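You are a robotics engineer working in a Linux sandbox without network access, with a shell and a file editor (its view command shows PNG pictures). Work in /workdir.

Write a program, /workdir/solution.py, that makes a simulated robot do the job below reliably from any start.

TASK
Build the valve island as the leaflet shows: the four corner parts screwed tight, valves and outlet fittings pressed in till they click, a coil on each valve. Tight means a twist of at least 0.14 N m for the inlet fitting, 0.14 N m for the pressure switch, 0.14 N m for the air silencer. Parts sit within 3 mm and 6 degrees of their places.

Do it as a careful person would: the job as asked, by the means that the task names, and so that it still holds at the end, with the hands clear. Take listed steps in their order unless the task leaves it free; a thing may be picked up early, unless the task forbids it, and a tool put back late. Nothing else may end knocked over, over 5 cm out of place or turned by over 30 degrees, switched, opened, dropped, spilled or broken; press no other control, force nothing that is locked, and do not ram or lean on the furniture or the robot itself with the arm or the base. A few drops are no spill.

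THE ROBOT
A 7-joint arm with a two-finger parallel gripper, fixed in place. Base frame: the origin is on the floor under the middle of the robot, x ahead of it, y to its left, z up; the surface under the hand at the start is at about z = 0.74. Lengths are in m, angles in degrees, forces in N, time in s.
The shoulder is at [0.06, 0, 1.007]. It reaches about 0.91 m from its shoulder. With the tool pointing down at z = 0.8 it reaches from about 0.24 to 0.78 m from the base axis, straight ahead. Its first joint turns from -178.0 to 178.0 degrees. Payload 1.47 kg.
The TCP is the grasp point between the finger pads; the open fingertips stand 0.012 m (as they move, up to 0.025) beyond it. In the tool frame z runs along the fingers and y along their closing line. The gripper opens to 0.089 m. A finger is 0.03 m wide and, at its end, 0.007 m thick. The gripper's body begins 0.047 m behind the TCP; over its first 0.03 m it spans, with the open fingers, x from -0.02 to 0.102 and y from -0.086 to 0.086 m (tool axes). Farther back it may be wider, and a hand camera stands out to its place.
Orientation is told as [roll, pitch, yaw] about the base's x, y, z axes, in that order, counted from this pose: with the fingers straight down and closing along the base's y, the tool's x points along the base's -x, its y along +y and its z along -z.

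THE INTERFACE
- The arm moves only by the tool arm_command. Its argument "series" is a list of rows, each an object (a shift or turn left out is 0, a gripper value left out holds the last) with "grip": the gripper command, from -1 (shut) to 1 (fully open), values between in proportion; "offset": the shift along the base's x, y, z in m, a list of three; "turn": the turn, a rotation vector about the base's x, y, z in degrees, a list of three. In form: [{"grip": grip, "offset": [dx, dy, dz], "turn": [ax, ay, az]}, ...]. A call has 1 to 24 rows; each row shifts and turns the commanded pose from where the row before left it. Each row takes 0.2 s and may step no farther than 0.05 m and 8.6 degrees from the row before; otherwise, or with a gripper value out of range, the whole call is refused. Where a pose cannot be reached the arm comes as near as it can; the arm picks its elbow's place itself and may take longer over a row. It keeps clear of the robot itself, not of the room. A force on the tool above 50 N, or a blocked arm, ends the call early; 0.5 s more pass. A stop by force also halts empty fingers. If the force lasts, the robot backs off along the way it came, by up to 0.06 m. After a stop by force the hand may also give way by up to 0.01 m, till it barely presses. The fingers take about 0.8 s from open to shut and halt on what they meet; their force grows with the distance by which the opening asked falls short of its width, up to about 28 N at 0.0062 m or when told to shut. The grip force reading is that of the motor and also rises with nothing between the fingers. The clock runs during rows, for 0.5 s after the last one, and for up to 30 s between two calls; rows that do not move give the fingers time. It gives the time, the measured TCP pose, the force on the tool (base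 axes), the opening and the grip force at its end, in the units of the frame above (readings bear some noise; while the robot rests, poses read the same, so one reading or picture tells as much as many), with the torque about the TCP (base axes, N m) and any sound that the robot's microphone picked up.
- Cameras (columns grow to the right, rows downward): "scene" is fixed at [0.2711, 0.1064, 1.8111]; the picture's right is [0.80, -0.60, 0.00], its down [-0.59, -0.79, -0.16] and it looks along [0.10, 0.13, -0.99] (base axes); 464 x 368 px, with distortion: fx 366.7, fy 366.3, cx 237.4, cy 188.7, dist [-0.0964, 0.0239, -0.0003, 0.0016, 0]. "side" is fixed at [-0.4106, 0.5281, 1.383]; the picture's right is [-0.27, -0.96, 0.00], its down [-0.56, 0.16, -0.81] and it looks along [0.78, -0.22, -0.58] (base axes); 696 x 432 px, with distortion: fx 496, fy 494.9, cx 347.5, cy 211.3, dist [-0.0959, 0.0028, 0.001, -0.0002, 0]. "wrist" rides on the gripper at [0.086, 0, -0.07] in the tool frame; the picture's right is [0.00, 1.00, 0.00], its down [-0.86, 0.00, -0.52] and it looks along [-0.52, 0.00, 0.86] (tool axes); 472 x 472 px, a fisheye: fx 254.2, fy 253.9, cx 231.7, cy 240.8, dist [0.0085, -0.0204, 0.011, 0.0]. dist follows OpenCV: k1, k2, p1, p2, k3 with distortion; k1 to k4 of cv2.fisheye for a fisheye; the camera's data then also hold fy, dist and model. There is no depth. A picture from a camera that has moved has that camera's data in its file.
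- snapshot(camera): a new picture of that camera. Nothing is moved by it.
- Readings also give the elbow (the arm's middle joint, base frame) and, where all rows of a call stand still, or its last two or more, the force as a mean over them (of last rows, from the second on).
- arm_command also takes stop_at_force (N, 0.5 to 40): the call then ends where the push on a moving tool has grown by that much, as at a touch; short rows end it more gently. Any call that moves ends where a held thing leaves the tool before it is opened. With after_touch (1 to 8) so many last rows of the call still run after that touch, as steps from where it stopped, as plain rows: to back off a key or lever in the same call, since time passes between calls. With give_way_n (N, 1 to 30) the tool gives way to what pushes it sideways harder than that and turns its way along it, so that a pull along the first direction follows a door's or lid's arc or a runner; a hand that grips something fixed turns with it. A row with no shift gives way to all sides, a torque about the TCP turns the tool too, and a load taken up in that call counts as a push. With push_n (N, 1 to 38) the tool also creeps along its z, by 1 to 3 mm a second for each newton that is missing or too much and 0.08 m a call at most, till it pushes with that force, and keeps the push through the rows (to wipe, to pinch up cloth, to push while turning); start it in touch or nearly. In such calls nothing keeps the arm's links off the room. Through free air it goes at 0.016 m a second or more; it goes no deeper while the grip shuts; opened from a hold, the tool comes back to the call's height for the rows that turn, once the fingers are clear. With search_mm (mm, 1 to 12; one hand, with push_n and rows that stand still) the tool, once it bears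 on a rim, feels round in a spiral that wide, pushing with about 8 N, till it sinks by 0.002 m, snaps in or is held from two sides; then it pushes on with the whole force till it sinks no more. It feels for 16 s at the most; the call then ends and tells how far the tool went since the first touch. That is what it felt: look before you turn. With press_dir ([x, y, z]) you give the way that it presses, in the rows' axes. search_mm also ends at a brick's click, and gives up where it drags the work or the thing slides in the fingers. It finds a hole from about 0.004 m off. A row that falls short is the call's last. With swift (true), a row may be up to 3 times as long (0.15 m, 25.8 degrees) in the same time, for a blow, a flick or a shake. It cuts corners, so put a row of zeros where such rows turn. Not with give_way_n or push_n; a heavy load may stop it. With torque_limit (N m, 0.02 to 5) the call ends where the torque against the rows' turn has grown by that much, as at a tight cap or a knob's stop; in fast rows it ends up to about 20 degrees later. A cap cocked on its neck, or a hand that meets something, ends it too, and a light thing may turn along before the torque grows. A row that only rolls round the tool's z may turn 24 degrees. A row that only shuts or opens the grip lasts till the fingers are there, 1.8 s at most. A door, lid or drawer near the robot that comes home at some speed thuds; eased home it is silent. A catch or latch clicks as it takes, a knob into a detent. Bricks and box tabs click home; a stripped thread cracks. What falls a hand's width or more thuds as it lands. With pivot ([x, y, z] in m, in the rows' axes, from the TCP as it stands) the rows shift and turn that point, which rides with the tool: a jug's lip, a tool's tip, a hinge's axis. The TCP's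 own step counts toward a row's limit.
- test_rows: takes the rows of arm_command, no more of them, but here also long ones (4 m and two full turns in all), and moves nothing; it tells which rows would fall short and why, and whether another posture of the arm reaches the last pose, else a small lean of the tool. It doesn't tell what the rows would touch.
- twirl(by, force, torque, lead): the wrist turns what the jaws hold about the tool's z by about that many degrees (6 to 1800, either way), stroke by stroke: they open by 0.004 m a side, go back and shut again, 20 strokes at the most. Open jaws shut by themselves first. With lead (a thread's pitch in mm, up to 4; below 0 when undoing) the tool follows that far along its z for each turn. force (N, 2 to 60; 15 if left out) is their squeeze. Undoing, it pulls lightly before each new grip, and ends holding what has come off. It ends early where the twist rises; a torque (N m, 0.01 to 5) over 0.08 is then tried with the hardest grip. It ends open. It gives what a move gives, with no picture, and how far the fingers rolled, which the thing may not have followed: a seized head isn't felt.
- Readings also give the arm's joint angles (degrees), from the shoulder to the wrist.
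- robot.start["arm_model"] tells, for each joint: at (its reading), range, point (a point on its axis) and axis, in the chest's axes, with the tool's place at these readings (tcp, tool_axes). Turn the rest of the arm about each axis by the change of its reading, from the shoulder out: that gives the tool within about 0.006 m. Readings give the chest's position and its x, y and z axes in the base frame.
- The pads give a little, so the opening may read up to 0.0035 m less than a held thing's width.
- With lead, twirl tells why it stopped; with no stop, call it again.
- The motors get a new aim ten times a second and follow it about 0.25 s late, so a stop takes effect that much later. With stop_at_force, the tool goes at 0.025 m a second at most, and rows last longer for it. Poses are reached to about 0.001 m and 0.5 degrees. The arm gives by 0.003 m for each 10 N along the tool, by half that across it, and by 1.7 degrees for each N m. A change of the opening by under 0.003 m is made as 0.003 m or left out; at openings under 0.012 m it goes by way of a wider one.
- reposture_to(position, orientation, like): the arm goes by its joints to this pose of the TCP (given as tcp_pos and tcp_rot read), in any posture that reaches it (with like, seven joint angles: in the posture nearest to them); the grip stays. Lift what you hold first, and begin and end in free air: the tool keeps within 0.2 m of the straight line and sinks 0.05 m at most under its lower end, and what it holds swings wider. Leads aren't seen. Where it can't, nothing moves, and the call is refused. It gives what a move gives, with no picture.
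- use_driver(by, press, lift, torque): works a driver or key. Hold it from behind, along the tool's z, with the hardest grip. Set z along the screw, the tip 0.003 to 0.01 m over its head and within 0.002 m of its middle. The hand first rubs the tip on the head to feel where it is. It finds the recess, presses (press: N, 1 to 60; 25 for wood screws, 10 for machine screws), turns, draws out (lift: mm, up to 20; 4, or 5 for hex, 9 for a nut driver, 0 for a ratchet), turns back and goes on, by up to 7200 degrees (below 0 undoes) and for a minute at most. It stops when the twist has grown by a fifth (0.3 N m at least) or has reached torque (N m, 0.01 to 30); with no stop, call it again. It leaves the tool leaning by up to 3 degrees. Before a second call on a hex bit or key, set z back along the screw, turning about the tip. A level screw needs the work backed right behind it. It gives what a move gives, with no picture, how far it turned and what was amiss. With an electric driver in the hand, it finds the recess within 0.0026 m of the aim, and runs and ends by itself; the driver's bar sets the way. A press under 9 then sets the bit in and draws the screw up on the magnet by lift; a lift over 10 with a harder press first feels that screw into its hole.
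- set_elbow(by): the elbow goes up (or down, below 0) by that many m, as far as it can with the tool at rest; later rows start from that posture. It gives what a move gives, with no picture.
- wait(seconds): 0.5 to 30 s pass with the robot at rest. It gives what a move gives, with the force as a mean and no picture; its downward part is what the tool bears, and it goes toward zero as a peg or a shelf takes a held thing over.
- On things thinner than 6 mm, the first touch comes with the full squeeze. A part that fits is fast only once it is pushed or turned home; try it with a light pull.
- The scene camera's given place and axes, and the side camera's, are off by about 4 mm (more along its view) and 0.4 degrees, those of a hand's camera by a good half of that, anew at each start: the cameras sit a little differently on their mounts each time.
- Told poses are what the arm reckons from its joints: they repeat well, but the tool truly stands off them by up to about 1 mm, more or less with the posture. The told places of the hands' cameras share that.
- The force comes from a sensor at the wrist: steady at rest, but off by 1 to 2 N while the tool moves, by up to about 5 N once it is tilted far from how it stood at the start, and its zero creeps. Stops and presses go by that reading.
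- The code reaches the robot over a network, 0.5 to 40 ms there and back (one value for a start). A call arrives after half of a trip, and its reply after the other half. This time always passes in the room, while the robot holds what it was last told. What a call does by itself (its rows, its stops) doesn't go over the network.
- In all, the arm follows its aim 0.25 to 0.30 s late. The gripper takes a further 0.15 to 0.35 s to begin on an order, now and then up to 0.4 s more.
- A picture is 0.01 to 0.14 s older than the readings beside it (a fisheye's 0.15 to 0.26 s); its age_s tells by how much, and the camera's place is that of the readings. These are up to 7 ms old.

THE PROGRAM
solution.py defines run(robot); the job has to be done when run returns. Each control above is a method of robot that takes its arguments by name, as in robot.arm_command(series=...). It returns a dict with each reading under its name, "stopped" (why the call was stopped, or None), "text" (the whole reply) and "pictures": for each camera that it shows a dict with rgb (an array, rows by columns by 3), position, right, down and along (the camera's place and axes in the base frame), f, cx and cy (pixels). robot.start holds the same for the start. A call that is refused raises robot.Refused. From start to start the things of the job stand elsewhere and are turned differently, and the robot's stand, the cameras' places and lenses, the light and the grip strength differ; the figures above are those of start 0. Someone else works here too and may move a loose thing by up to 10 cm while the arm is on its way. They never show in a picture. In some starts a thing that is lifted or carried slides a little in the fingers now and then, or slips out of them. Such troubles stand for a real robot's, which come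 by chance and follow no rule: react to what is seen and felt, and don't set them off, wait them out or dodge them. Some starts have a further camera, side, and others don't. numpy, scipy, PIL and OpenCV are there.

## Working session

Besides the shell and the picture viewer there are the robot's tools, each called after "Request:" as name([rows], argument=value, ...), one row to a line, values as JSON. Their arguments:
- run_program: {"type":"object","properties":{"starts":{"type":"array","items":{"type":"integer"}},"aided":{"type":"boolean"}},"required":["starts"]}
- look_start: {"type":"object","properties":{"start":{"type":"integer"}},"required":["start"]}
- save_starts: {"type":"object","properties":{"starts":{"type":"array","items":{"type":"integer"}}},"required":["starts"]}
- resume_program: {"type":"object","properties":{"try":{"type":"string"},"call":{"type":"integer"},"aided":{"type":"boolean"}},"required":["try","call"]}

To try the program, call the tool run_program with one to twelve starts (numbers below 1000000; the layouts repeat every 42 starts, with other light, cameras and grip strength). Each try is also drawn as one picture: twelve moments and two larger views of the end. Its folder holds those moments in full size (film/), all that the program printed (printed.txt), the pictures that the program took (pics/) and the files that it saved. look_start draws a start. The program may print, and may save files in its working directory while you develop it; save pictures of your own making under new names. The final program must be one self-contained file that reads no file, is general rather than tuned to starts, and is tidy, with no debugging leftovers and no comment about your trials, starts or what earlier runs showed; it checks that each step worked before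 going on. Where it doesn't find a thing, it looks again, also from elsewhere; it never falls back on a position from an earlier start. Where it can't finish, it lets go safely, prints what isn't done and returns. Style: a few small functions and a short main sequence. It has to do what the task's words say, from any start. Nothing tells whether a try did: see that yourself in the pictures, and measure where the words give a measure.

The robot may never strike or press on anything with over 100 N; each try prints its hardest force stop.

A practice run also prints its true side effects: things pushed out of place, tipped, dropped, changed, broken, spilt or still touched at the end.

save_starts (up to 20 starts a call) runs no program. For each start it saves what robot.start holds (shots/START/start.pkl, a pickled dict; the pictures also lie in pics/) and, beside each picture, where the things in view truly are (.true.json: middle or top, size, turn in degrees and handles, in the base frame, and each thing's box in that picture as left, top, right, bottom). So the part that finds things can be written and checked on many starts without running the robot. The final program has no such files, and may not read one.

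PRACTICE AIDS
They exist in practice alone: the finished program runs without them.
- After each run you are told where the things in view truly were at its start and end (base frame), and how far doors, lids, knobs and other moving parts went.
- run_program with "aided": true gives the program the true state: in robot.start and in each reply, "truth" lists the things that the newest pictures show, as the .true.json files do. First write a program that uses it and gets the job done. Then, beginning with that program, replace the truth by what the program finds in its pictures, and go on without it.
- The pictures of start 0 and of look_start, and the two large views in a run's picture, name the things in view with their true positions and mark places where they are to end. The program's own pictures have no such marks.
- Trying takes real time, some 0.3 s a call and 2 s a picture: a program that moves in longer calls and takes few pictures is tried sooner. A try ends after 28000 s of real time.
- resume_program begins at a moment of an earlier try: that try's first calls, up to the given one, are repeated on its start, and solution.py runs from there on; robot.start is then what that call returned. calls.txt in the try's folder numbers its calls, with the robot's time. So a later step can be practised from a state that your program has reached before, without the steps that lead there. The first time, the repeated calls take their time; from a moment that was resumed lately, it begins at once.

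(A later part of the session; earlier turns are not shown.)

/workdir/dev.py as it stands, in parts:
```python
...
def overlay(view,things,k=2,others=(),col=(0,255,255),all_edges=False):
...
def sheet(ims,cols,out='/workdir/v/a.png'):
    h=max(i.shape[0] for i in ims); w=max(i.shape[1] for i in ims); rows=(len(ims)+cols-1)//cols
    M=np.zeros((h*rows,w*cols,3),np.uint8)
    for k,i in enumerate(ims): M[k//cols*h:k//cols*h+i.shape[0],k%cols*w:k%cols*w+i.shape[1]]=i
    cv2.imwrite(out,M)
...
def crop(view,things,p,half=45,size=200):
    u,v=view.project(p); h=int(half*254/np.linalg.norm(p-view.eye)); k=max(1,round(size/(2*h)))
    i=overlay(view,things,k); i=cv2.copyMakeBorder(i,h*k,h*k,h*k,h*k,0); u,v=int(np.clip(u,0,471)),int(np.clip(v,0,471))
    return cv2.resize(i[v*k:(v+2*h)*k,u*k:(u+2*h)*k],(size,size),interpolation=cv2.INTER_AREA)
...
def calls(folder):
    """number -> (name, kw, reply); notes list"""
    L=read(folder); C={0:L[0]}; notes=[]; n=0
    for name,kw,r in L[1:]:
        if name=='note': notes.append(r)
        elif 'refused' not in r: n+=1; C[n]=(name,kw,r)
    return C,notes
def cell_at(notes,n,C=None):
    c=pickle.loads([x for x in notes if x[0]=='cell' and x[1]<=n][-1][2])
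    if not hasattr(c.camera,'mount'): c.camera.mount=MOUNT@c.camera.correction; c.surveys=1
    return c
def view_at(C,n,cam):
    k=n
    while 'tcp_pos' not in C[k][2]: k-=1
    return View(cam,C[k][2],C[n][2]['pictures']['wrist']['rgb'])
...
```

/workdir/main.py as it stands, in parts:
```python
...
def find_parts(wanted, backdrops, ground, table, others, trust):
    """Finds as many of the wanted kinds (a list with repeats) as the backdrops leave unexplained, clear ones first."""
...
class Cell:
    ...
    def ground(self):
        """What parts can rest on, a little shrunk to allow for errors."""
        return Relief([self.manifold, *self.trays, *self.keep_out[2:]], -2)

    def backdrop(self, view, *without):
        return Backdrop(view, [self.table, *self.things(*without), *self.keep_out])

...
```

```bash
cd /workdir && cat src/a_geo.py src/b_view.py
```

```text
"""Builds the valve island from wrist-camera pictures. Lengths are in mm, angles in degrees."""
from collections import namedtuple
from contextlib import suppress
from functools import cached_property, lru_cache

import cv2
import numpy as np
from scipy.ndimage import map_coordinates
from scipy.spatial.transform import Rotation

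def log(*a): pass  #DEV
# ---------------------------------------------------------------- geometry

X, Y, Z = np.eye(3)
FINGERS_DOWN = np.diag([-1.0, 1.0, -1.0])


def unit(v):
    return v / (np.linalg.norm(v, axis=-1, keepdims=True) + 1e-12)


def turn(vector):
    """Rotation matrices from rotation vectors in degrees."""
    vector = np.asarray(vector, float)
    flat = Rotation.from_rotvec(vector.reshape(-1, 3), degrees=True).as_matrix()
    return flat.reshape(vector.shape + (3,))


def about(axis, angle):
    return turn(np.multiply.outer(angle, axis))


def swing(a, b):
    """The shortest rotation that takes direction a to direction b."""
    axis = np.cross(a, b) + 1e-9 * np.cross(a, [0.6, 0.8, 0])
    angle = np.degrees(np.arccos(np.clip(np.sum(a * b, -1, keepdims=True), -1, 1)))
    return turn(axis / (np.linalg.norm(axis, axis=-1, keepdims=True) + 1e-30) * angle)


def pose(p=(0, 0, 0), R=np.eye(3)):
    p = np.asarray(p, float)
    T = np.zeros(np.broadcast_shapes(p.shape[:-1], R.shape[:-2]) + (4, 4))
    T[..., :3, :3], T[..., :3, 3], T[..., 3, 3] = R, p, 1
    return T


def apply(T, points):
    if T.ndim == 3 and points.ndim == 2:
        rows = T[:, :3].reshape(-1, 4).astype(np.float32) @ np.c_[points, np.ones(len(points))].T.astype(np.float32)
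        return rows.reshape(len(T), 3, len(points)).swapaxes(1, 2)
    return points @ np.swapaxes(T[..., :3, :3], -1, -2) + T[..., None, :3, 3]


def spot(T, point):
    return T[..., :3, :3] @ np.asarray(point, float) + T[..., :3, 3]


def grid(*axes):
    return np.stack(np.meshgrid(*axes, indexing="ij"), -1).reshape(-1, len(axes)).astype(float)


def spread(half, step):
    """Evenly spaced values that fill the range from -half to half."""
    n = max(1, round(2 * half / step))
    return ((np.arange(n) + 0.5) / n * 2 - 1) * half


def directions(n):
    z, angle = spread(1, 2 / n), np.arange(n) * 2.39996
    return np.c_[np.sqrt(1 - z * z) * np.cos(angle), np.sqrt(1 - z * z) * np.sin(angle), z]


# ---------------------------------------------------------------- shapes

# Colours as fractions of a tray's white, then how widely their brightness and their hue vary.
COLOURS = {
    "table": (0.55, 0.585, 0.575, 0.26, 0.025), "white": (0.92, 0.92, 0.92, 0.18, 0.025), "plate": (0.85, 0.85, 0.88, 0.25, 0.03),
    "steel": (0.68, 0.67, 0.64, 0.5, 0.04), "shade": (0.54, 0.53, 0.5, 0.2, 0.03), "black": (0.25, 0.25, 0.25, 0.4, 0.05), "orange": (0.9, 0.48, 0.25, 0.25, 0.07),
    "blue": (0.26, 0.39, 0.7, 0.3, 0.07), "green": (0.27, 0.5, 0.3, 0.3, 0.06), "red": (0.72, 0.26, 0.24, 0.3, 0.06),
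    "teal": (0.21, 0.5, 0.53, 0.3, 0.06), "purple": (0.48, 0.35, 0.63, 0.3, 0.05), "yellow": (0.93, 0.79, 0.28, 0.2, 0.08),
    "brass": (0.55, 0.42, 0.15, 0.35, 0.07), "bronze": (0.59, 0.49, 0.38, 0.35, 0.04), "copper": (0.56, 0.35, 0.19, 0.4, 0.07),
    "hand": (0.08, 0.08, 0.08, 0.4, 0.1),
}
NAMES = list(COLOURS)
NEUTRAL = _, WHITE, PLATE, STEEL, SHADE = list(range(5))
BLACK, HAND = NAMES.index("black"), NAMES.index("hand")
PALETTE, SHADING = np.hsplit(np.array(list(COLOURS.values())), [3])
SIGHTS = directions(300)


class Shape:
    """Rods and blocks along z. A piece is (colour, z0, z1, radius or half sides[, x, y])."""

    def __init__(self, *pieces, step=2.0):
        self.pieces = pieces = [(*piece, 0, 0)[:6] for piece in pieces]
        self.step = step
        self.colour = np.array([NAMES.index(p[0]) for p in pieces])
        self.round = np.array([np.isscalar(p[3]) for p in pieces])
        self.centre = np.array([(x, y, (z0 + z1) / 2) for _, z0, z1, _, x, y in pieces], float)
        self.half = np.array([(*np.broadcast_to(size, 2), (z1 - z0) / 2) for _, z0, z1, size, _, _ in pieces], float)

    def __getstate__(self): return {k: v for k, v in self.__dict__.items() if k not in ("skin", "hull")}  #DEV
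    def plus(self, other, at):
        """This shape with another one standing at a point of it."""
        moved = [(colour, z0 + at[2], z1 + at[2], size, x + at[0], y + at[1]) for colour, z0, z1, size, x, y in other.pieces]
        return Shape(*self.pieces, *moved, step=self.step)

    @cached_property
    def middle(self):
        volumes = self.half.prod(1)
        return volumes @ self.centre / volumes.sum()

    def rim(self, k, step):
        """Points and outward normals round the cross-section of a piece."""
        a, b, _ = self.half[k]
        if self.round[k]:
            normals = about(Z, spread(180, min(24, np.degrees(step / a)))) @ X
            return a * normals, normals
        ends, sides = grid(spread(a, step), [-b, b], [0]), grid([-a, a], spread(b, step), [0])
        return np.vstack([ends, sides]), np.vstack([np.sign(ends) * Y, np.sign(sides) * X])

    @cached_property
    def hull(self):
        """Points all over the outside, for collision checks."""
        found = []
        for k, (centre, (a, b, c)) in enumerate(zip(self.centre, self.half)):
            step = max(self.step, min(a, b, c) / 1.5)
            rim, heights = self.rim(k, step)[0], np.linspace(-c, c, int(2 * c / step) + 2)
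            if not self.round[k]:
                rim = np.vstack([rim, grid([-a, a], [-b, b], [0])])
            found += [centre + rim + z * Z for z in heights] + [centre + rim / 2 + z * Z for z in (-c, c)]
        return np.vstack(found)

    @cached_property
    def skin(self):
        """For each of the SIGHTS: evenly spread points that show from there, their colours and the area of each."""
        middle, thing = (self.hull.min(0) + self.hull.max(0)) / 2, Thing("", np.eye(4), self)
        radius, n = np.linalg.norm(self.hull - middle, axis=1).max(), np.arange(1500)
        disc = radius * np.sqrt(n / len(n))[:, None] * np.c_[np.cos(2.39996 * n), np.sin(2.39996 * n), 0 * n]
        points, colours, areas = [], [], []
        for sight in SIGHTS:
            eye = middle + 250 * sight
            rays = middle + disc @ swing(Z, sight).T - eye
            depth, piece, colour = cast([thing], eye, rays)
            hits = np.flatnonzero(piece >= 0)
            chosen = hits[np.argsort(colour[hits], kind="stable")][np.linspace(0, len(hits) - 1, 120).astype(int)]
            points.append(eye + rays[chosen] * depth[chosen, None])
            colours.append(colour[chosen])
            areas.append(np.pi * radius ** 2 * len(hits) / len(n) / len(chosen))
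        return np.array(points), np.array(colours), np.array(areas)

    def lit(self, T, points, colour):
        """The colours of points on the shape at pose T: a white block is in shade except where it faces up."""
        if SHADE not in self.colour:
            return colour
        block = (self.colour == SHADE).argmax()
        normals = np.trunc((points - self.centre[block]) / self.half[block] * 1.001)
        return np.where((colour == SHADE) & (np.sum(normals * T[..., None, 2, :3], -1) > 0.5), WHITE, colour)

    def edges(self, eye):
        """Points, tangents and piece numbers of all lines that may show as edges from the eye."""
        found = []
        for k, (centre, (a, b, c)) in enumerate(zip(self.centre, self.half)):
            points, normals = self.rim(k, self.step)
            found += [(centre + points + z * Z, np.cross(Z, normals), k) for z in ([c] if c < 0.5 else [-c, c])]
            if c >= 1:
                ray = eye - centre
                angle = np.arctan2(ray[1], ray[0]) + np.arccos(min(1, a / (np.hypot(*ray[:2]) + 1e-9))) * np.array([-1, 1])
                corners = a * np.c_[np.cos(angle), np.sin(angle), [0, 0]] if self.round[k] else grid([-a, a], [-b, b], [0])
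                points = (corners[:, None] + np.outer(spread(c, self.step), Z)).reshape(-1, 3)
                found.append((centre + points, 0 * points + Z, k))
        return (np.vstack([f[0] for f in found]), np.vstack([f[1] for f in found]),
                np.concatenate([np.full(len(f[0]), f[2]) for f in found]))


class Thing:
    def __init__(self, kind, T, shape=None):
        self.kind, self.T, self.shape = kind, T, shape or SHAPES[kind]
        self.family = kind.split(" ")[-1]

    @property
    def middle(self):
        return spot(self.T, self.shape.middle)

    def is_near(self, points, distance):
        return any(np.linalg.norm(self.middle - point) < distance for point in points)


def cast(things, eye, rays):
    """Follows rays to the first piece they meet: gives distance (in ray lengths), piece number and colour."""
    R = np.concatenate([np.repeat(t.T[None, :3, :3], len(t.shape.half), 0) for t in things])
    centre = np.concatenate([apply(t.T, t.shape.centre) for t in things]) - eye
    half, rod, colour = (np.concatenate([getattr(t.shape, name) for t in things]) for name in ("half", "round", "colour"))
    middle = unit(rays.mean(0))
    cone = np.arccos(np.clip(unit(rays) @ middle, -1, 1)).max()
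    size = np.linalg.norm(half, axis=1) / np.linalg.norm(centre, axis=1)
    near = np.flatnonzero((np.arccos(np.clip(unit(centre) @ middle, -1, 1)) < cone + np.arcsin(np.minimum(size, 1))) | (size > 1))
    near = np.union1d(near, [0])
    o, d, half = -(centre[near, None] @ R[near]), rays @ R[near] + 1e-9, half[near, None]
    enter, leave = -o / d - np.abs(half / d), -o / d + np.abs(half / d)
    a, b = d[..., 0] ** 2 + d[..., 1] ** 2, o[..., 0] * d[..., 0] + o[..., 1] * d[..., 1]
    square = b * b - a * (o[..., 0] ** 2 + o[..., 1] ** 2 - half[..., 0] ** 2)
    root = np.sign(square) * np.sqrt(np.abs(square))
    enter = np.maximum(enter[..., 2], np.where(rod[near, None], (-b - root) / a, enter[..., :2].max(-1)))
    leave = np.minimum(leave[..., 2], np.where(rod[near, None], (-b + root) / a, leave[..., :2].min(-1)))
    depth = np.where((enter < leave) & (enter > 0), enter, np.inf)
    first, depth = near[depth.argmin(0)], depth.min(0)
    return depth, np.where(depth < np.inf, first, -1), np.where(depth < np.inf, colour[first], 0)


def fitting(colour):
    return Shape(("steel", 0, 9, 5), ("steel", 9, 14, 7), (colour, 14, 29.3, 7))


def valve(colour):
    return Shape(("black", 0, 9, 3.5, 0, 12), ("black", 0, 9, 5, 0, -12), ("black", 9, 15.5, (11, 27)),
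                 (colour, 15.5, 42.5, (11, 27)), ("steel", 42.5, 69, 4, 0, 12), ("yellow", 42.5, 43.4, 3, 0, -15), step=2.5)


STATIONS = (-63, -21, 21, 63)
RINGS = [(colour, x, y) for colour, y in (("orange", 52), ("blue", -52)) for x in STATIONS]
SHAPES = {
    "silencer": Shape(("brass", 0, 9, 5), ("brass", 9, 17, 11.8), ("bronze", 17, 33, 10.6), ("bronze", 33, 49, 10.1)),
    "inlet": Shape(("steel", 0, 9, 5), ("steel", 9, 27, 12), ("steel", 27, 34.3, 10.8), ("purple", 34.3, 38.5, 10.4)),
    "switch": Shape(("steel", 0, 9, 5), ("steel", 9, 20, 12), ("teal", 20, 52, 12)),
    "orange fitting": fitting("orange"), "blue fitting": fitting("blue"),
    "green valve": valve("green"), "white valve": valve("shade"), "red valve": valve("red"),
    "coil": Shape(("black", 0, 8.7, 11.2), ("copper", 8.7, 13.3, 11.2), ("black", 13.3, 22, 11.2)),
    "manifold": Shape(("plate", -27, 0, (135, 68)), *[(colour, 0, 0.02, 9.6, x, y) for colour, x, y in RINGS],
                      *[("plate", 0, 0.04, 7.8, x, y) for _, x, y in RINGS], step=8),
    "tray": Shape(("white", -16, 0, (130, 140)), step=10),
    "leaflet": Shape(("white", -3, 0, (210, 148.5), 0, 148.5), step=10),
}
TABLE = 740.0
RESTING = {"manifold": pose([0, 0, TABLE + 27]), "tray": pose([0, 0, TABLE + 16]),
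           "leaflet": pose([0, 0, TABLE + 4], about(X, 60))}


def fingertip(width):
    """How far the fingertips stand beyond the TCP."""
    return np.sqrt(55.0 ** 2 - (width / 2 - 8.9) ** 2) - 30


@lru_cache(None)
def hand(width, whole=True):
    """The fingers in tool axes; the whole hand also has the gripper's body and the camera."""
    tip, inner = fingertip(width), width / 2
    finger = [(tip - 40, tip, 15.3, 0, 7), (tip - 40, tip - 11, 9, 7, 13), (tip - 47, tip - 34, 16, 0, 22),
              (tip - 57, tip - 47, 18, -4, 38), (-70, tip - 57, 18, -inner, min(53, 88 - inner))]
    fingers = [("hand", z0, z1, (half, (y1 - y0) / 2), 0, side * (inner + (y0 + y1) / 2))
               for z0, z1, half, y0, y1 in finger for side in (-1, 1)]
    body = [("hand", -100, -47, (31, 55), 5, 0), ("hand", -150, -100, (42, 57)), ("hand", -250, -150, 52),
            ("hand", -120, -73, (19, 25), -43, 0), ("hand", -125, -75, (22, 10), 52, 0), ("hand", -90, -46, (21, 20), 86, 0)]
    return Shape(*fingers, *(body if whole else []), step=3)


# ---------------------------------------------------------------- pictures


def tool_pose(reading):
    R = Rotation.from_euler("xyz", reading["tcp_rot"], degrees=True).as_matrix() @ FINGERS_DOWN
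    return pose(np.array(reading["tcp_pos"]) * 1000, R)


class Camera:
    """The wrist camera: its lens, its pose on the hand and its white balance."""

    def __init__(self, reading):
        data = reading["pictures"]["wrist"]
        self.focal, self.centre = np.array([data["f"], data["fy"]]), np.array([data["cx"], data["cy"]])
        self.bend, self.white = np.r_[data["dist"][::-1], 1], np.full(3, 180.0)
        told = pose(np.array(data["position"]) * 1000, np.array([data["right"], data["down"], data["along"]]).T)
        self.mount = np.linalg.inv(tool_pose(reading)) @ told


class View:
    """One wrist picture with the hand's pose at which it was taken."""

    def __init__(self, camera, reading, rgb):
        self.camera, self.rgb = camera, cv2.GaussianBlur(rgb.astype(np.float32), (0, 0), 0.6)
        self.hand = Thing("hand", tool_pose(reading), hand(round(reading["width"] * 1000), False))
        self.raw = rgb  #DEV

    @property
    def T(self):
        return self.hand.T @ self.camera.mount

    @property
    def eye(self):
        return self.T[:3, 3]

    def project(self, points):
        T = self.T
        q = (points - T[:3, 3]) @ T[:3, :3]
        r = np.hypot(q[..., 0], q[..., 1]) + 1e-9
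        angle = np.minimum(np.arctan2(r, q[..., 2]), 1.3)
        scale = angle * np.polyval(self.camera.bend, angle * angle) / r
        return q[..., :2] * scale[..., None] * self.camera.focal + self.camera.centre

    def rays(self, pixels):
        xy = (pixels - self.camera.centre) / self.camera.focal
        r = np.linalg.norm(xy, axis=-1, keepdims=True)
        angle = r / np.polyval(self.camera.bend, r * r)
        return np.concatenate([unit(xy) * np.sin(angle), np.cos(angle)], -1) @ self.T[:3, :3].T

    def shows(self, pixels):
        """Whether pixels lie in the lens's circle and above the gripper's body."""
        u, v = pixels[..., 0], pixels[..., 1]
        return (u > 3) & (u < 468) & (v > 3) & (v < 385) & (np.linalg.norm(pixels - self.camera.centre, axis=-1) < 265)

    def sample(self, pixels):
        return np.stack([map_coordinates(self.rgb[..., c], [pixels[..., 1], pixels[..., 0]], order=1, mode="nearest")
                         for c in range(3)], -1) / self.camera.white


def match_edges(thing, view, others, reach, pieces=None):
    """Looks for the thing's edges within reach pixels of where they should show.

    Gives the model points, the pixels found, the edge normals and the weights of the matches."""
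    eye = view.eye
    local, tangent, piece = thing.shape.edges(spot(np.linalg.inv(thing.T), eye))
    rays = apply(thing.T, local) - eye
    distance = np.linalg.norm(rays, axis=1)
    aside = unit(np.cross(tangent @ thing.T[:3, :3].T, rays)) * distance[:, None] / 450
    pairs = np.vstack([rays + aside, rays - aside])
    depth, hit, colour = cast([thing, view.hand, *others], eye, pairs)
    colour = thing.shape.lit(thing.T, apply(np.linalg.inv(thing.T), eye + pairs * np.minimum(depth, 9)[:, None]), colour)
    depth, hit, colour = (a.reshape(2, -1) for a in (depth, hit, colour))
    pixel = view.project(eye + rays)
    change = PALETTE[colour[0]] - PALETTE[colour[1]]
    tinted = np.isin(colour, NEUTRAL, invert=True).any(0)
    usable = ((hit == piece).any(0) & ((depth.min(0) - 1) * distance > -5) & view.shows(pixel)
              & (np.linalg.norm(change, axis=1) > 0.2) & (colour != HAND).all(0)
              & (tinted | (colour != STEEL).all(0)))
    if pieces is not None:
        usable &= np.isin(piece, pieces)
    local, pixel, change = local[usable], pixel[usable], change[usable]
    normal = unit(view.project(eye + (rays + aside)[usable]) - pixel)
    steps = np.arange(-np.ceil(reach) - 1, np.ceil(reach) + 1.1, 0.5)
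    profile = np.einsum("nsc,nc->ns", view.sample(pixel[:, None] + steps[:, None] * normal[:, None]), unit(change))
    slope, steps = profile[:, 2:] - profile[:, :-2], steps[1:-1]
    left, middle, right = slope[:, :-2], slope[:, 1:-1], slope[:, 2:]
    peaks = np.where((middle >= left) & (middle >= right), np.maximum(middle, 0), 0)
    best = np.arange(len(peaks)), (peaks * np.exp(-(steps[1:-1] / reach) ** 2)).argmax(1)
    shift = steps[1:-1][best[1]] + np.clip((right - left)[best] / (4 * (2 * middle - left - right)[best] + 1e-9), -0.25, 0.25)
    weight = np.clip(peaks[best] / np.linalg.norm(change, axis=1) / 0.12, 0, 1) ** 2
    return local, pixel + shift[:, None] * normal, normal, weight


def match_rings(manifold, view, *_):
    """Like match_edges, but coarse and far-reaching: matches the middles of the manifold's rings by their colour."""
    window, found = grid(spread(20, 0.8), spread(20, 0.8), [0]), []
    for colour, x, y in RINGS:
        pixels = view.project(apply(manifold.T, window + [x, y, 0]))
        red, _, blue = np.log(view.sample(pixels) + 0.05).T
        tint = (red - blue - np.median(red - blue)) * (1 if colour == "orange" else -1)
        tint = (tint - tint.max() / 3).clip(0) + 1e-9
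        middle = tint @ window / tint.sum()
        on_ring = tint @ (np.abs(np.linalg.norm(window - middle, axis=1) - 8.7) < 3) / tint.sum()
        pixel = view.project(spot(manifold.T, middle + [x, y, 0]))
        found += [([x, y, 0], pixel, normal, float(on_ring > 0.8 and view.shows(pixels).mean() > 0.8)) for normal in np.eye(2)]
    return [np.array(column, float) for column in zip(*found)]


def misfit(T, views, matches):
    """Distances in pixels between the model's edges and the matched ones."""
    return np.concatenate([np.sum((view.project(apply(T, local)) - pixel) * normal, 1)
                           for view, (local, pixel, normal, _) in zip(views, matches)])


def nudged(T, step, centre=(0, 0, 0), axes=np.eye(3)):
    """A pose shifted by step[:3] and turned by step[3:] about one of its points."""
    R = turn(step[..., 3:] @ axes.T) @ T[..., :3, :3]
    return pose(spot(T, centre) + step[..., :3] @ axes.T - R @ np.asarray(centre, float), R)


def fit(thing, views, others, freedom, reaches=(4, 2, 1.5), pieces=None, axes=np.eye(3), camera=None, match=match_edges):
    """Moves the thing onto its edges in the views, within the given six spreads; a camera is calibrated along with it.

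    Gives the share of the expected edges that were found."""
    start, centre, mount = thing.T, thing.shape.middle, camera and camera.mount
    freedom = np.r_[freedom, [3, 3, 3, 0.3, 0.3, 0.3] if camera else []]
    free = np.flatnonzero(freedom)
    values = np.zeros(len(free))

    def errors(values):
        step = np.zeros(12)
        step[free] = values * freedom[free]
        thing.T = nudged(start, step[:6], centre, axes)
        if camera:
            camera.mount = nudged(mount, step[6:])
        return misfit(thing.T, views, matches)

    for reach in reaches:
        matches = [match(thing, view, others, reach, pieces) for view in views]
        weight = np.concatenate([m[3] for m in matches])
        if len(weight) < 8:
            return 0.0
        for _ in range(4):
            error = errors(values)
            slopes = np.stack([(errors(values + 1e-3 * e) - error) / 1e-3 for e in np.eye(len(free))], 1)
            pull = slopes.T * weight / (1 + (error / (0.3 * reach)) ** 2) ** 2
            values = values - np.linalg.solve(pull @ slopes + np.eye(len(free)), pull @ error + values)
        error = errors(values)
    return float(np.mean(weight * np.exp(-error ** 2)))


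def climb(score, poses, spreads, centre=(0, 0, 0), keep=8, rounds=6, tries=30):
    """Improves the best of many poses by ever smaller random steps. Gives poses and scores, best first."""
    values = np.concatenate([score(poses[i:i + 4000]) for i in range(0, len(poses), 4000)])
    best = np.argsort(-values)[:keep]
    poses, random = poses[best], np.random.default_rng(0)
    for k in range(rounds):
        steps = random.normal(size=(tries, 6)) * spreads * 0.7 ** k
        steps[0] = 0
        trials = nudged(poses[:, None], steps, centre)
        values = score(trials.reshape(-1, 4, 4)).reshape(len(poses), tries)
        poses = trials[np.arange(len(poses)), values.argmax(1)]
    order = np.argsort(-values.max(1))
    return poses[order], values.max(1)[order]


# ---------------------------------------------------------------- finding the manifold, the trays and the leaflet


def outline_score(kind, views, band=7):
    """Scores poses by how much brighter the picture is just inside the thing's top edge than just outside it."""
    shape = SHAPES[kind]
    (a, b, c), centre = shape.half[0], shape.centre[0]
    side = np.repeat([X, Y, -X, -Y], 6, 0)
    rim = centre + c * Z + (side + np.cross(Z, side) * np.tile(spread(1, 1 / 3), 4)[:, None]) * [a, b, 0]
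    points = np.vstack([rim - band * side, rim + (band + c) * side])
    pictures = []
    for view in views:
        light = np.log(cv2.GaussianBlur(view.rgb.mean(2), (0, 0), 1.5) + 9)
        pixels = grid(np.arange(0, 472, 4), np.arange(0, 472, 4))[:, ::-1]
        clear = view.shows(pixels) & (cast([view.hand], view.eye, view.rays(pixels))[1] < 0)
        clear = cv2.erode(clear.reshape(118, 118).astype(np.uint8), np.ones((3, 3))).repeat(4, 0).repeat(4, 1)
        pictures.append(np.where(clear, light, np.nan))

    def score(poses):
        total, seen = 0, 0
        for view, light in zip(views, pictures):
            u, v = np.moveaxis(view.project(apply(poses, points)).round().astype(int).clip(0, 471), -1, 0)
            contrast = (light[v, u][:, :24] - light[v, u][:, 24:]).clip(-0.25, 0.25) * 4
            total, seen = total + np.nan_to_num(contrast), seen + np.isfinite(contrast)
        return (total / (seen + 0.2)).mean(1)
    return score


def flat_poses(kind, frame, xs, ys, yaws):
    x, y, yaw = grid(xs, ys, yaws).T
    return frame @ pose(np.c_[x, y, 0 * x], about(Z, yaw)) @ RESTING[kind]


SLIDING = (20, 20, 0, 0, 0, 10)
RING_PIECES = range(1, 17)


def colour_score(shape, view):
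    """Scores poses by how well the tops of the shape's coloured rods and blocks show in their colours."""
    chosen = np.flatnonzero(np.isin(shape.colour, [*NEUTRAL, BLACK], invert=True) & (shape.half[:, 2] > 2))
    tops = shape.centre[chosen] + shape.half[chosen] * Z
    maps = np.array([cv2.GaussianBlur(cv2.dilate(cv2.medianBlur(m, 3), np.ones((5, 5))), (0, 0), 3) for m in likeness(view.rgb / view.camera.white)])

    def score(poses):
        u, v = np.moveaxis(view.project(apply(poses, tops)).round().astype(int).clip(0, 471), -1, 0)
        return maps[shape.colour[chosen], v, u].sum(1) / 255 / (len(chosen) + 4)
    return score


def right_way_round(manifold, view):
    """Whether the rings that should be orange are redder than those that should be blue."""
    circle = about(Z, np.arange(0, 360, 20)) @ X * 8.7
    red, _, blue = view.sample(view.project(apply(manifold.T, np.vstack([circle + [x, y, 0] for _, x, y in RINGS])))).T
    orange_side, blue_side = np.log((red + 0.05) / (blue + 0.05)).reshape(2, -1).mean(1)
    return orange_side > blue_side


def find_manifold(view, frame, shape):
    """The manifold somewhere round the frame's origin, a bright slab whose rings and mounted parts fit, and its score."""
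    span, outline, colours = np.arange(-192, 193, 12), outline_score("manifold", [view]), colour_score(shape, view)
    poses, _ = climb(lambda T: outline(T) + 2 * colours(T), flat_poses("manifold", frame, span, span, np.arange(0, 360, 6)),
                     (6, 6, 0, 0, 0, 3), keep=24)
    tried, found = [], []
    for T in poses:
        if all(np.abs(apply(T, 100 * np.eye(3)) - apply(other, 100 * np.eye(3))).max() > 12 for other in tried):
            thing = Thing("manifold", T, shape)
            fit(thing, [view], [], SLIDING, (6, 3), [0, *range(RING_PIECES.stop, len(shape.half))])
            edges = fit(thing, [view], [], SLIDING, (3, 2, 1.5), range(1, len(shape.half)))
            tried.append(T)
            found.append((thing, edges * right_way_round(thing, view) * (1 + outline(thing.T[None])[0] + 2 * colours(thing.T[None])[0])))
    log("  options", [(float(round(q, 2)), t.T[:2, 3].round().tolist()) for t, q in sorted(found, key=lambda pair: -pair[1])[:3]])  #DEV
    return max(found, key=lambda pair: pair[1])


def find_slab(kind, views, frame, xs, ys, yaws, others):
    poses, _ = climb(outline_score(kind, views), flat_poses(kind, frame, xs, ys, yaws), (6, 6, 0, 0, 0, 2))
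    thing = Thing(kind, poses[0])
    if fit(thing, views, others, SLIDING, (6, 3, 2)) < 0.2:
        raise Trouble(f"a {kind} was not found")
    return thing
```

```bash
cd /workdir && cat dev.py rec.py shim.py show.sh t6.py ed.py; grep -n "merits\|seen white\|TROUBLE\|plan white\|survey" runs/024_start39/log.txt | cut -c1-220 | sed -n 1,200p | grep -n -B1 -A1 "white\|TROUBLE" | head -90
```

```text
import sys; sys.path.insert(0,'/workdir')
import json,pickle,glob,time,os
from main import *
import main
def old_view(png,cam):
    c=json.load(open(png[:-4]+'.json')); rgb=cv2.imread(png)[...,::-1].copy()
    return View(cam,{'tcp_pos':c['tcp'],'tcp_rot':c['rpy'],'width':c['width']},rgb)
def start_of(s): return pickle.load(open(f'/workdir/shots/{s}/start.pkl','rb'))
def yaw_of(T): return np.degrees(np.arctan2(T[1,0],T[0,0]))
def overlay(view,things,k=2,others=(),col=(0,255,255),all_edges=False):
    i=cv2.resize(view.raw[...,::-1],None,fx=k,fy=k,interpolation=cv2.INTER_CUBIC).copy()
    for t in things:
        local,tan,piece=t.shape.edges(spot(np.linalg.inv(t.T),view.eye)); W=apply(t.T,local); rays=W-view.eye
        d,h,c=cast([t],view.eye,rays); ok=(d-1)*np.linalg.norm(rays,axis=1)>-1.5
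        for u,v in view.project(W[ok]):
            u,v=int(round((u+.5)*k-.5)),int(round((v+.5)*k-.5))
            if 0<=u<i.shape[1]-1 and 0<=v<i.shape[0]-1: i[v:v+1+(k>1),u:u+1+(k>1)]=col
    return i
def sheet(ims,cols,out='/workdir/v/a.png'):
    h=max(i.shape[0] for i in ims); w=max(i.shape[1] for i in ims); rows=(len(ims)+cols-1)//cols
    M=np.zeros((h*rows,w*cols,3),np.uint8)
    for k,i in enumerate(ims): M[k//cols*h:k//cols*h+i.shape[0],k%cols*w:k%cols*w+i.shape[1]]=i
    cv2.imwrite(out,M)
from rec import read
def replay_views(folder):
    L=read(folder); cam=Camera(L[0][2]['pictures']['wrist']); V=[]; last=L[0][2]; notes=[]
    for n,kw,r in L[1:]:
        if n=='note': notes.append((len(V),r))
        elif n=='snapshot': V.append(View(cam,last,r['pictures']['wrist']))
        elif 'tcp_pos' in r: last=r
    F=[r for k,r in notes if r[0]=='furniture'][0]; cam.correction=F[3]
    return cam,V,[Thing(k,T) for k,T in F[1]],F[2],L
ALL=['silencer']*2+['inlet','switch']+['orange fitting']*4+['green valve']*2+['white valve','red valve']+['coil']*4+['blue fitting']*4
def keepout(frame): return [Thing("aside", frame, Shape(("table", TABLE, 870, (100, 150), -250, 270), step=50)),Thing("aside", frame, Shape(("table", TABLE, 1300, (50, 300), -300, -100), step=50))]
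def tilt_of(T): return np.degrees(np.arccos(np.clip(T[2,2],-1,1)))
def crop(view,things,p,half=45,size=200):
    u,v=view.project(p); h=int(half*254/np.linalg.norm(p-view.eye)); k=max(1,round(size/(2*h)))
    i=overlay(view,things,k); i=cv2.copyMakeBorder(i,h*k,h*k,h*k,h*k,0); u,v=int(np.clip(u,0,471)),int(np.clip(v,0,471))
    return cv2.resize(i[v*k:(v+2*h)*k,u*k:(u+2*h)*k],(size,size),interpolation=cv2.INTER_AREA)
class FakeRobot:
    def __init__(s,start): s.start=start
def cell_of(s,parts='fine'):
    cam,V,F,frame,L=replay_views(f'runs/012_start{s}')
    cam.white=tray_white(F[2:],V[:5])
    c=Cell(FakeRobot(L[0][2])); c.camera=cam; c.manifold,c.leaflet,*c.trays=F; c.frame=frame; c.keep_out=surroundings(frame,F[1]); c.views=V
    c.parts=[Thing(k,T) for k,T in pickle.load(open(f'v/{parts}{s}.pkl','rb'))]
    return c
def tdesc(T):
    p=to_polar(T); return f"r{p[1]:.0f} z{p[2]:.0f} yaw{p[3]:.0f} roll{p[4]:.0f} tilt{p[5]:.0f}"
def calls(folder):
    """number -> (name, kw, reply); notes list"""
    L=read(folder); C={0:L[0]}; notes=[]; n=0
    for name,kw,r in L[1:]:
        if name=='note': notes.append(r)
        elif 'refused' not in r: n+=1; C[n]=(name,kw,r)
    return C,notes
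def cell_at(notes,n,C=None):
    c=pickle.loads([x for x in notes if x[0]=='cell' and x[1]<=n][-1][2])
    if not hasattr(c.camera,'mount'): c.camera.mount=MOUNT@c.camera.correction; c.surveys=1
    return c
def view_at(C,n,cam):
    k=n
    while 'tcp_pos' not in C[k][2]: k-=1
    return View(cam,C[k][2],C[n][2]['pictures']['wrist']['rgb'])
def zoom(C,n,box=(118,150,354,386),k=2.5):
    i=C[n][2]['pictures']['wrist']['rgb'][box[1]:box[3],box[0]:box[2],::-1]
    i=cv2.resize(i,None,fx=k,fy=k,interpolation=cv2.INTER_CUBIC).copy(); cv2.putText(i,str(n),(4,16),0,.55,(0,255,255),1); return i
MOUNT = pose([85.7, 0, -70.3], np.array([[0, -0.8558, -0.5173], [1, 0, 0], [0, -0.5173, 0.8558]]))
"""dev only: records every call"""
import pickle,time,cv2,numpy as np,os
class Rec:
    def __init__(s,robot):
        s._r=robot; s.start=robot.start; s.Refused=robot.Refused; s._f=open('log.pkl','wb'); s.n=0; s.t=0
        pickle.dump(('start',{},pack(robot.start)),s._f)
    def __getattr__(s,name):
        def call(**kw):
            try: r=getattr(s._r,name)(**kw)
            except s._r.Refused as e:
                pickle.dump((name,kw,{'refused':str(e)}),s._f); s._f.flush(); raise
            s.n+=1; s.t=r.get('t',s.t); pickle.dump((name,kw,pack(r)),s._f); s._f.flush(); return r
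        return call
    def save(s,cell,left=None):
        r,cell.robot,cell.arm.robot=cell.robot,None,None
        s.note('cell',s.n,pickle.dumps(cell),list(left or [])); cell.robot=cell.arm.robot=r
    def note(s,*a): pickle.dump(('note',{},a),s._f); s._f.flush()
def pack(r):
    r=dict(r); r['pictures']={k:{**v,'rgb':cv2.imencode('.png',v['rgb'])[1]} for k,v in r.get('pictures',{}).items()}; return r
def read(folder):
    out=[]
    with open(folder+'/log.pkl','rb') as f:
        while True:
            try: n,kw,r=pickle.load(f)
            except Exception: break
            if n!='note':
                for v in r.get('pictures',{}).values(): v['rgb']=cv2.imdecode(v['rgb'],1)
            out.append((n,kw,r))
    return out
"""dev only"""
import sys; sys.path.insert(0,'/workdir')
import main
from main import *
from rec import Rec
import time,pickle,os,traceback
def begin(robot,resume=None):
    robot=Rec(robot); f=open('log.txt','w')
    def log(*a): print(f'[{robot.n} {robot.t:.0f}]',*a,file=f,flush=True)
    main.log=log
    cell=None
    if resume:
        folder,n=resume
        with open(f'/workdir/{folder}/log.pkl','rb') as g:
            while True:
                name,kw,r=pickle.load(g)
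                if name=='note' and r[0]=='cell' and r[1]==n: cell=pickle.loads(r[2]); cell.left=r[3] if len(r)>3 else None; break
        cell.robot=cell.arm.robot=robot; robot.n=n
    return robot,cell,log
#!/bin/sh
# show.sh run_start [from [to]] : log lines between call numbers
awk -v a=${2:-0} -v b=${3:-999999} '{n=substr($1,2)+0} substr($0,1,1)!="[" || (n>=a && n<=b)' /workdir/runs/$1/log.txt | sed 's/  */ /g; s/\[ /[/g; s/ \]/]/g' | cut -c1-${W:-230}
"""re-run the first survey of recorded runs"""
from dev import *
import re,sys
for f in sys.argv[1:]:
  C,N=calls(f'runs/{f}'); lines=open(f'runs/{f}/log.txt').read().split('\n')
  n=[int(re.match(r'\[(\d+) ',l)[1]) for l in lines if ' survey ' in l][0]
  c=cell_at(N,n); old=c.parts; c.parts=[]
  ns=[k for k in C if C[k][0]=='snapshot' and k<=n][-8:]
  t=time.process_time(); new=find_parts(ALL,[c.backdrop(view_at(C,k,c.camera)) for k in ns],c.ground(),c.table,[],lambda p:1)
  d=[min(np.linalg.norm(p.middle-o.middle) for o in old if o.kind==p.kind) for p in new]
  print(f,len(old),len(new),round(time.process_time()-t),'maxd',round(max(d),1),[(p.kind,round(p.quality,2),round(max(p.info),2)) for p in new if p.quality<0.45 or max(p.info)<0.5],flush=True)
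def sub(path,a,b):
    path='/workdir/src/'+path+'.py'; s=open(path).read(); assert s.count(a)==1,(path,a,s.count(a)); open(path,'w').write(s.replace(a,b))
def redo(path,name,text):
    """replace a top-level def by text"""
    import re
    path='/workdir/src/'+path+'.py'; s=open(path).read()
    m=re.search(r'^def '+name+r'\(.*?(?=^\S|\Z)',s,re.S|re.M) 
    m=re.compile(r'^def '+name+r'\(.*\n(?:(?:[ \t].*)?\n)*',re.M).search(s); assert m,name
    open(path,'w').write(s[:m.start()]+text.strip('\n')+('\n\n\n' if m.end()<len(s) else '\n')+s[m.end():])
13-146:[281 816]   merits [1.41 1.4 ] [np.float64(0.77), np.float64(0.77)]
14:159:[300 850]  plan white valve [531. 351. 773.] up 1.0 cost 0.0 True 34 [ 37. 587. 798. 144.  -0.  -0.] -> []
15-160:[304 857]   merits [0.72 1.18] [np.float64(0.22), np.float64(0.55)]
16:161:[304 857]   seen white valve [306.2 174.  751. ] up -0.0 moved 356.9
17:162:[304 857]  plan white valve [280. 174. 751.] up -0.0 cost 2.51 True 66 [ 39. 279. 768. 322.   0. -35.] -> [-18. 519. 784.  98.   0.  55.]
18-163:[308 873]   merits [-0.51] [np.float64(-0.63)]
19:164:[308 873] TROUBLE the white valve is not where it was
20-166:[336 921] survey 11 of 11 blue fitting [335, -173, 747] -0.00 q0.55 e0.87
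21:168:[336 921]  plan white valve [532. 351. 773.] up 1.0 cost 0.0 True 34 [ 37. 588. 798. 145.  -0.   0.] -> []
22-169:[340 956]   merits [1.05 1.49] [np.float64(0.44), np.float64(0.61)]
23:170:[340 956]   seen white valve [306.1 173.3 751. ] up -0.0 moved 357.4
24:171:[340 956]  plan white valve [280. 174. 751.] up -0.0 cost 2.49 True 66 [ 38. 279. 768. 322.   0. -35.] -> [-18. 519. 784.  98.   0.  55.]
25-172:[344 970]   merits [-0.49  0.77] [np.float64(-0.65), np.float64(0.03)]
26:173:[344 970]   seen white valve [653.  393.5 767.1] up 0.006 moved 463.3
27:174:[344 970]  plan white valve [629. 403. 767.] up 0.01 cost 0.98 True 60 [ 36. 695. 781. 302.  -4. -25.] -> [-21. 529. 788. 301.   0.  65.]
28-175:[348 984]   merits [-0.89  0.73] [np.float64(-0.92), np.float64(0.29)]
29:176:[348 984]   seen white valve [535.3 353.3 756. ] up 1.0 moved 166.4
30:177:[348 984]  plan white valve [536. 353. 782.] up 1.0 cost 0.0 True 34 [ 37. 592. 807. 145.   0.  -0.] -> []
31-179:[355 998]   merits [0.64 1.53] [np.float64(0.2), np.float64(0.62)]
32:180:[355 998]   seen white valve [306.2 173.5 751. ] up 0.0 moved 364.0
33:181:[355 998]  plan white valve [280. 174. 751.] up 0.0 cost 2.54 True 66 [ 38. 279. 768. 322.  -0. -35.] -> [-18. 519. 784.  98.   0.  55.]
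34-182:[359 1011]   merits [-0.54  1.12] [np.float64(-0.63), np.float64(0.27)]
35:183:[359 1011]   seen white valve [543.9 351.2 747. ] up 1.0 moved 376.5
36:184:[359 1011]  plan white valve [544. 351. 773.] up 1.0 cost 0.0 True 34 [ 36. 598. 798. 171.   0.   0.] -> []
37-185:[364 1022]   merits [-0.39  1.04] [np.float64(-0.42), np.float64(0.66)]
38:186:[364 1022]   seen white valve [306.6 204.3 751. ] up 0.0 moved 359.2
39:187:[364 1022]  plan white valve [280. 205. 751.] up 0.0 cost 2.02 True 66 [ 43. 299. 768. 317.   0. -35.] -> [-18. 519. 784.  98.   0.  55.]
40-188:[368 1039]   merits [-0.53  0.71] [np.float64(-0.62), np.float64(0.38)]
41:189:[368 1039]   seen white valve [548.8 351.3 747. ] up 1.0 moved 363.5
42:190:[368 1039]  plan white valve [548. 351. 773.] up 1.0 cost 0.0 True 34 [ 36. 602. 798. 172.   0.  -0.] -> []
43-191:[373 1050]   merits [-0.37  1.09] [np.float64(-0.44), np.float64(0.65)]
44:192:[373 1050]   seen white valve [306.  203.1 751. ] up 0.0 moved 364.6
45:193:[373 1050]  plan white valve [280. 203. 751.] up 0.0 cost 2.03 True 66 [ 43. 298. 768. 317.  -0. -35.] -> [-18. 519. 784.  98.   0.  55.]
46-194:[377 1065]   merits [-0.49  0.67] [np.float64(-0.64), np.float64(0.35)]
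47:195:[377 1065]   seen white valve [540.8 349.7 747. ] up 1.0 moved 352.3
48:196:[377 1065]  plan white valve [541. 350. 773.] up 1.0 cost 0.0 True 34 [ 36. 595. 798. 180.   0.  -0.] -> []
49-197:[382 1077]   merits [-0.17  1.08] [np.float64(-0.26), np.float64(0.41)]
50:198:[382 1077]   seen white valve [531.5 350.6 747. ] up 1.0 moved 24.7
51:199:[382 1077]  plan white valve [532. 351. 773.] up 1.0 cost 0.0 True 34 [ 37. 588. 798. 145.  -0.  -0.] -> []
52-200:[386 1086]   merits [0.8  1.22] [np.float64(0.36), np.float64(0.57)]
53:201:[386 1086]   seen white valve [305.7 171.5 751. ] up 0.0 moved 358.1
54:202:[386 1086]  plan white valve [279. 172. 751.] up 0.0 cost 2.48 True 66 [ 38. 278. 768. 321.  -0. -35.] -> [-18. 519. 784.  98.   0.  55.]
55-203:[390 1099]   merits [-0.5   0.79] [np.float64(-0.65), np.float64(0.53)]
56:204:[390 1099]   seen white valve [546.3 350.7 747. ] up 1.0 moved 380.6
57:205:[390 1099]  plan white valve [546. 350. 773.] up 1.0 cost 0.0 True 34 [ 36. 600. 798. 181.  -0.   0.] -> []
58-206:[395 1110]   merits [-0.46  0.99] [np.float64(-0.5), np.float64(0.56)]
59:207:[395 1110]   seen white valve [306.5 193.2 751. ] up 0.0 moved 368.3
60:208:[395 1110]  plan white valve [280. 194. 751.] up 0.0 cost 2.13 True 66 [ 41. 292. 768. 318.  -0. -35.] -> [-18. 519. 784.  98.   0.  55.]
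61-210:[401 1126]   merits [-0.52] [np.float64(-0.62)]
62:211:[401 1126] TROUBLE the white valve is not where it was
63:213:[429 1172] survey 11 of 11 white valve [285, 598, 767] 0.00 q0.70 e0.36; blue fitting [335, -174, 747] -0.00 q0.63 e0.90
64:215:[429 1172]  plan white valve [285. 598. 767.] up 0.0 cost 2.14 False 62 [ 69. 631. 791.  34.   0. -40.] -> [ 38. 509. 807.  85.  -0. -40.]
65:216:[431 1207] TROUBLE no free way
66-219:[460 1248] survey 11 of 11 blue fitting [335, -174, 747] -0.00 q0.63 e0.86
67:221:[460 1248]  plan white valve [532. 352. 773.] up 1.0 cost 0.0 True 34 [ 37. 588. 798. 144.  -0.   0.] -> []
68-222:[464 1283]   merits [1.04 1.27] [np.float64(0.43), np.float64(0.65)]
69:223:[464 1283]   seen white valve [306.8 174.4 751. ] up 0.0 moved 356.0
70:224:[464 1283]  plan white valve [281. 175. 751.] up 0.0 cost 2.43 True 66 [ 39. 280. 768. 321.  -0. -35.] -> [-18. 520. 784.  98.   0.  55.]
71-225:[468 1298]   merits [-0.52] [np.float64(-0.62)]
72:226:[468 1298] TROUBLE the white valve is not where it was
73-228:[496 1346] survey 11 of 11 blue fitting [335, -173, 747] -0.00 q0.60 e0.91
74:230:[496 1346]  plan white valve [532. 351. 773.] up 1.0 cost 0.0 True 34 [ 37. 588. 798. 145.  -0.  -0.] -> []
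75-231:[500 1381]   merits [0.97 1.46] [np.float64(0.45), np.float64(0.62)]
76:232:[500 1381]   seen white valve [306.3 174.3 751. ] up 0.0 moved 357.1
77:233:[500 1381]  plan white valve [280. 174. 751.] up 0.0 cost 2.52 True 66 [ 39. 279. 768. 322.  -0. -35.] -> [-18. 519. 784.  98.   0.  55.]
78-234:[504 1394]   merits [-0.48] [np.float64(-0.63)]
79:235:[504 1394] TROUBLE the white valve is not where it was
80-237:[532 1438] survey 11 of 11 blue fitting [335, -174, 747] -0.00 q0.61 e0.85
81:239:[532 1438]  plan white valve [531. 351. 773.] up 1.0 cost 0.0 True 34 [ 37. 588. 798. 144.  -0.  -0.] -> []
82-240:[536 1466]   merits [0.91 0.92] [np.float64(0.43), np.float64(0.42)]
83:241:[536 1466]   seen white valve [531.1 351.4 747. ] up 1.0 moved 0.4
84-254:[559 1506]   merits [1.44 1.45] [np.float64(0.78), np.float64(0.78)]
--
88-309:[651 1668]   merits [1.42 1.48] [np.float64(0.81), np.float64(0.87)]
89:313:[658 1682] TROUBLE the part slipped out of the jaws
90-315:[686 1724] survey 6 of 6 blue fitting [335, -174, 747] -0.00 q0.59 e0.88
--
92-331:[713 1791]   merits [1.41 1.52] [np.float64(0.81), np.float64(0.9)]
93:335:[720 1805] TROUBLE the part slipped out of the jaws
94-337:[748 1847] survey 5 of 5 blue fitting [335, -174, 747] -0.00 q0.58 e0.89
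```

```bash
cd /workdir && cat > t12.py <<'E'
from dev import *
C,N=calls('runs/024_start39')
c=cell_at(N,300)
part=[p for p in c.parts if p.kind=='white valve'][0]
ns=[k for k in C if C[k][0]=='snapshot' and 300<k<=304]
views=[view_at(C,k,c.camera) for k in ns]
bd=[c.backdrop(v,part) for v in views]
found=find_parts([part.kind],bd,c.ground(),c.table,[o for o in c.parts if o is not part],lambda p:1)
ims=[overlay(v,[part]+found,1) for v in views]+[cv2.cvtColor(v.raw,cv2.COLOR_RGB2BGR) for v in views]
ims+=[crop(v,[],part.middle,60,472) for v in views]
sheet([ims[0],ims[2],ims[4],ims[1],ims[3],ims[5]],3)
print(ns,[(f.middle,f.quality,f.info) for f in found])
E
python3 t12.py
```

```text
[302, 304] [(array([279.89805176, 174.22528015, 751.00456632]), np.float64(0.7044341112796301), (0.6254444309421643, 0.8619473495935572))]
```

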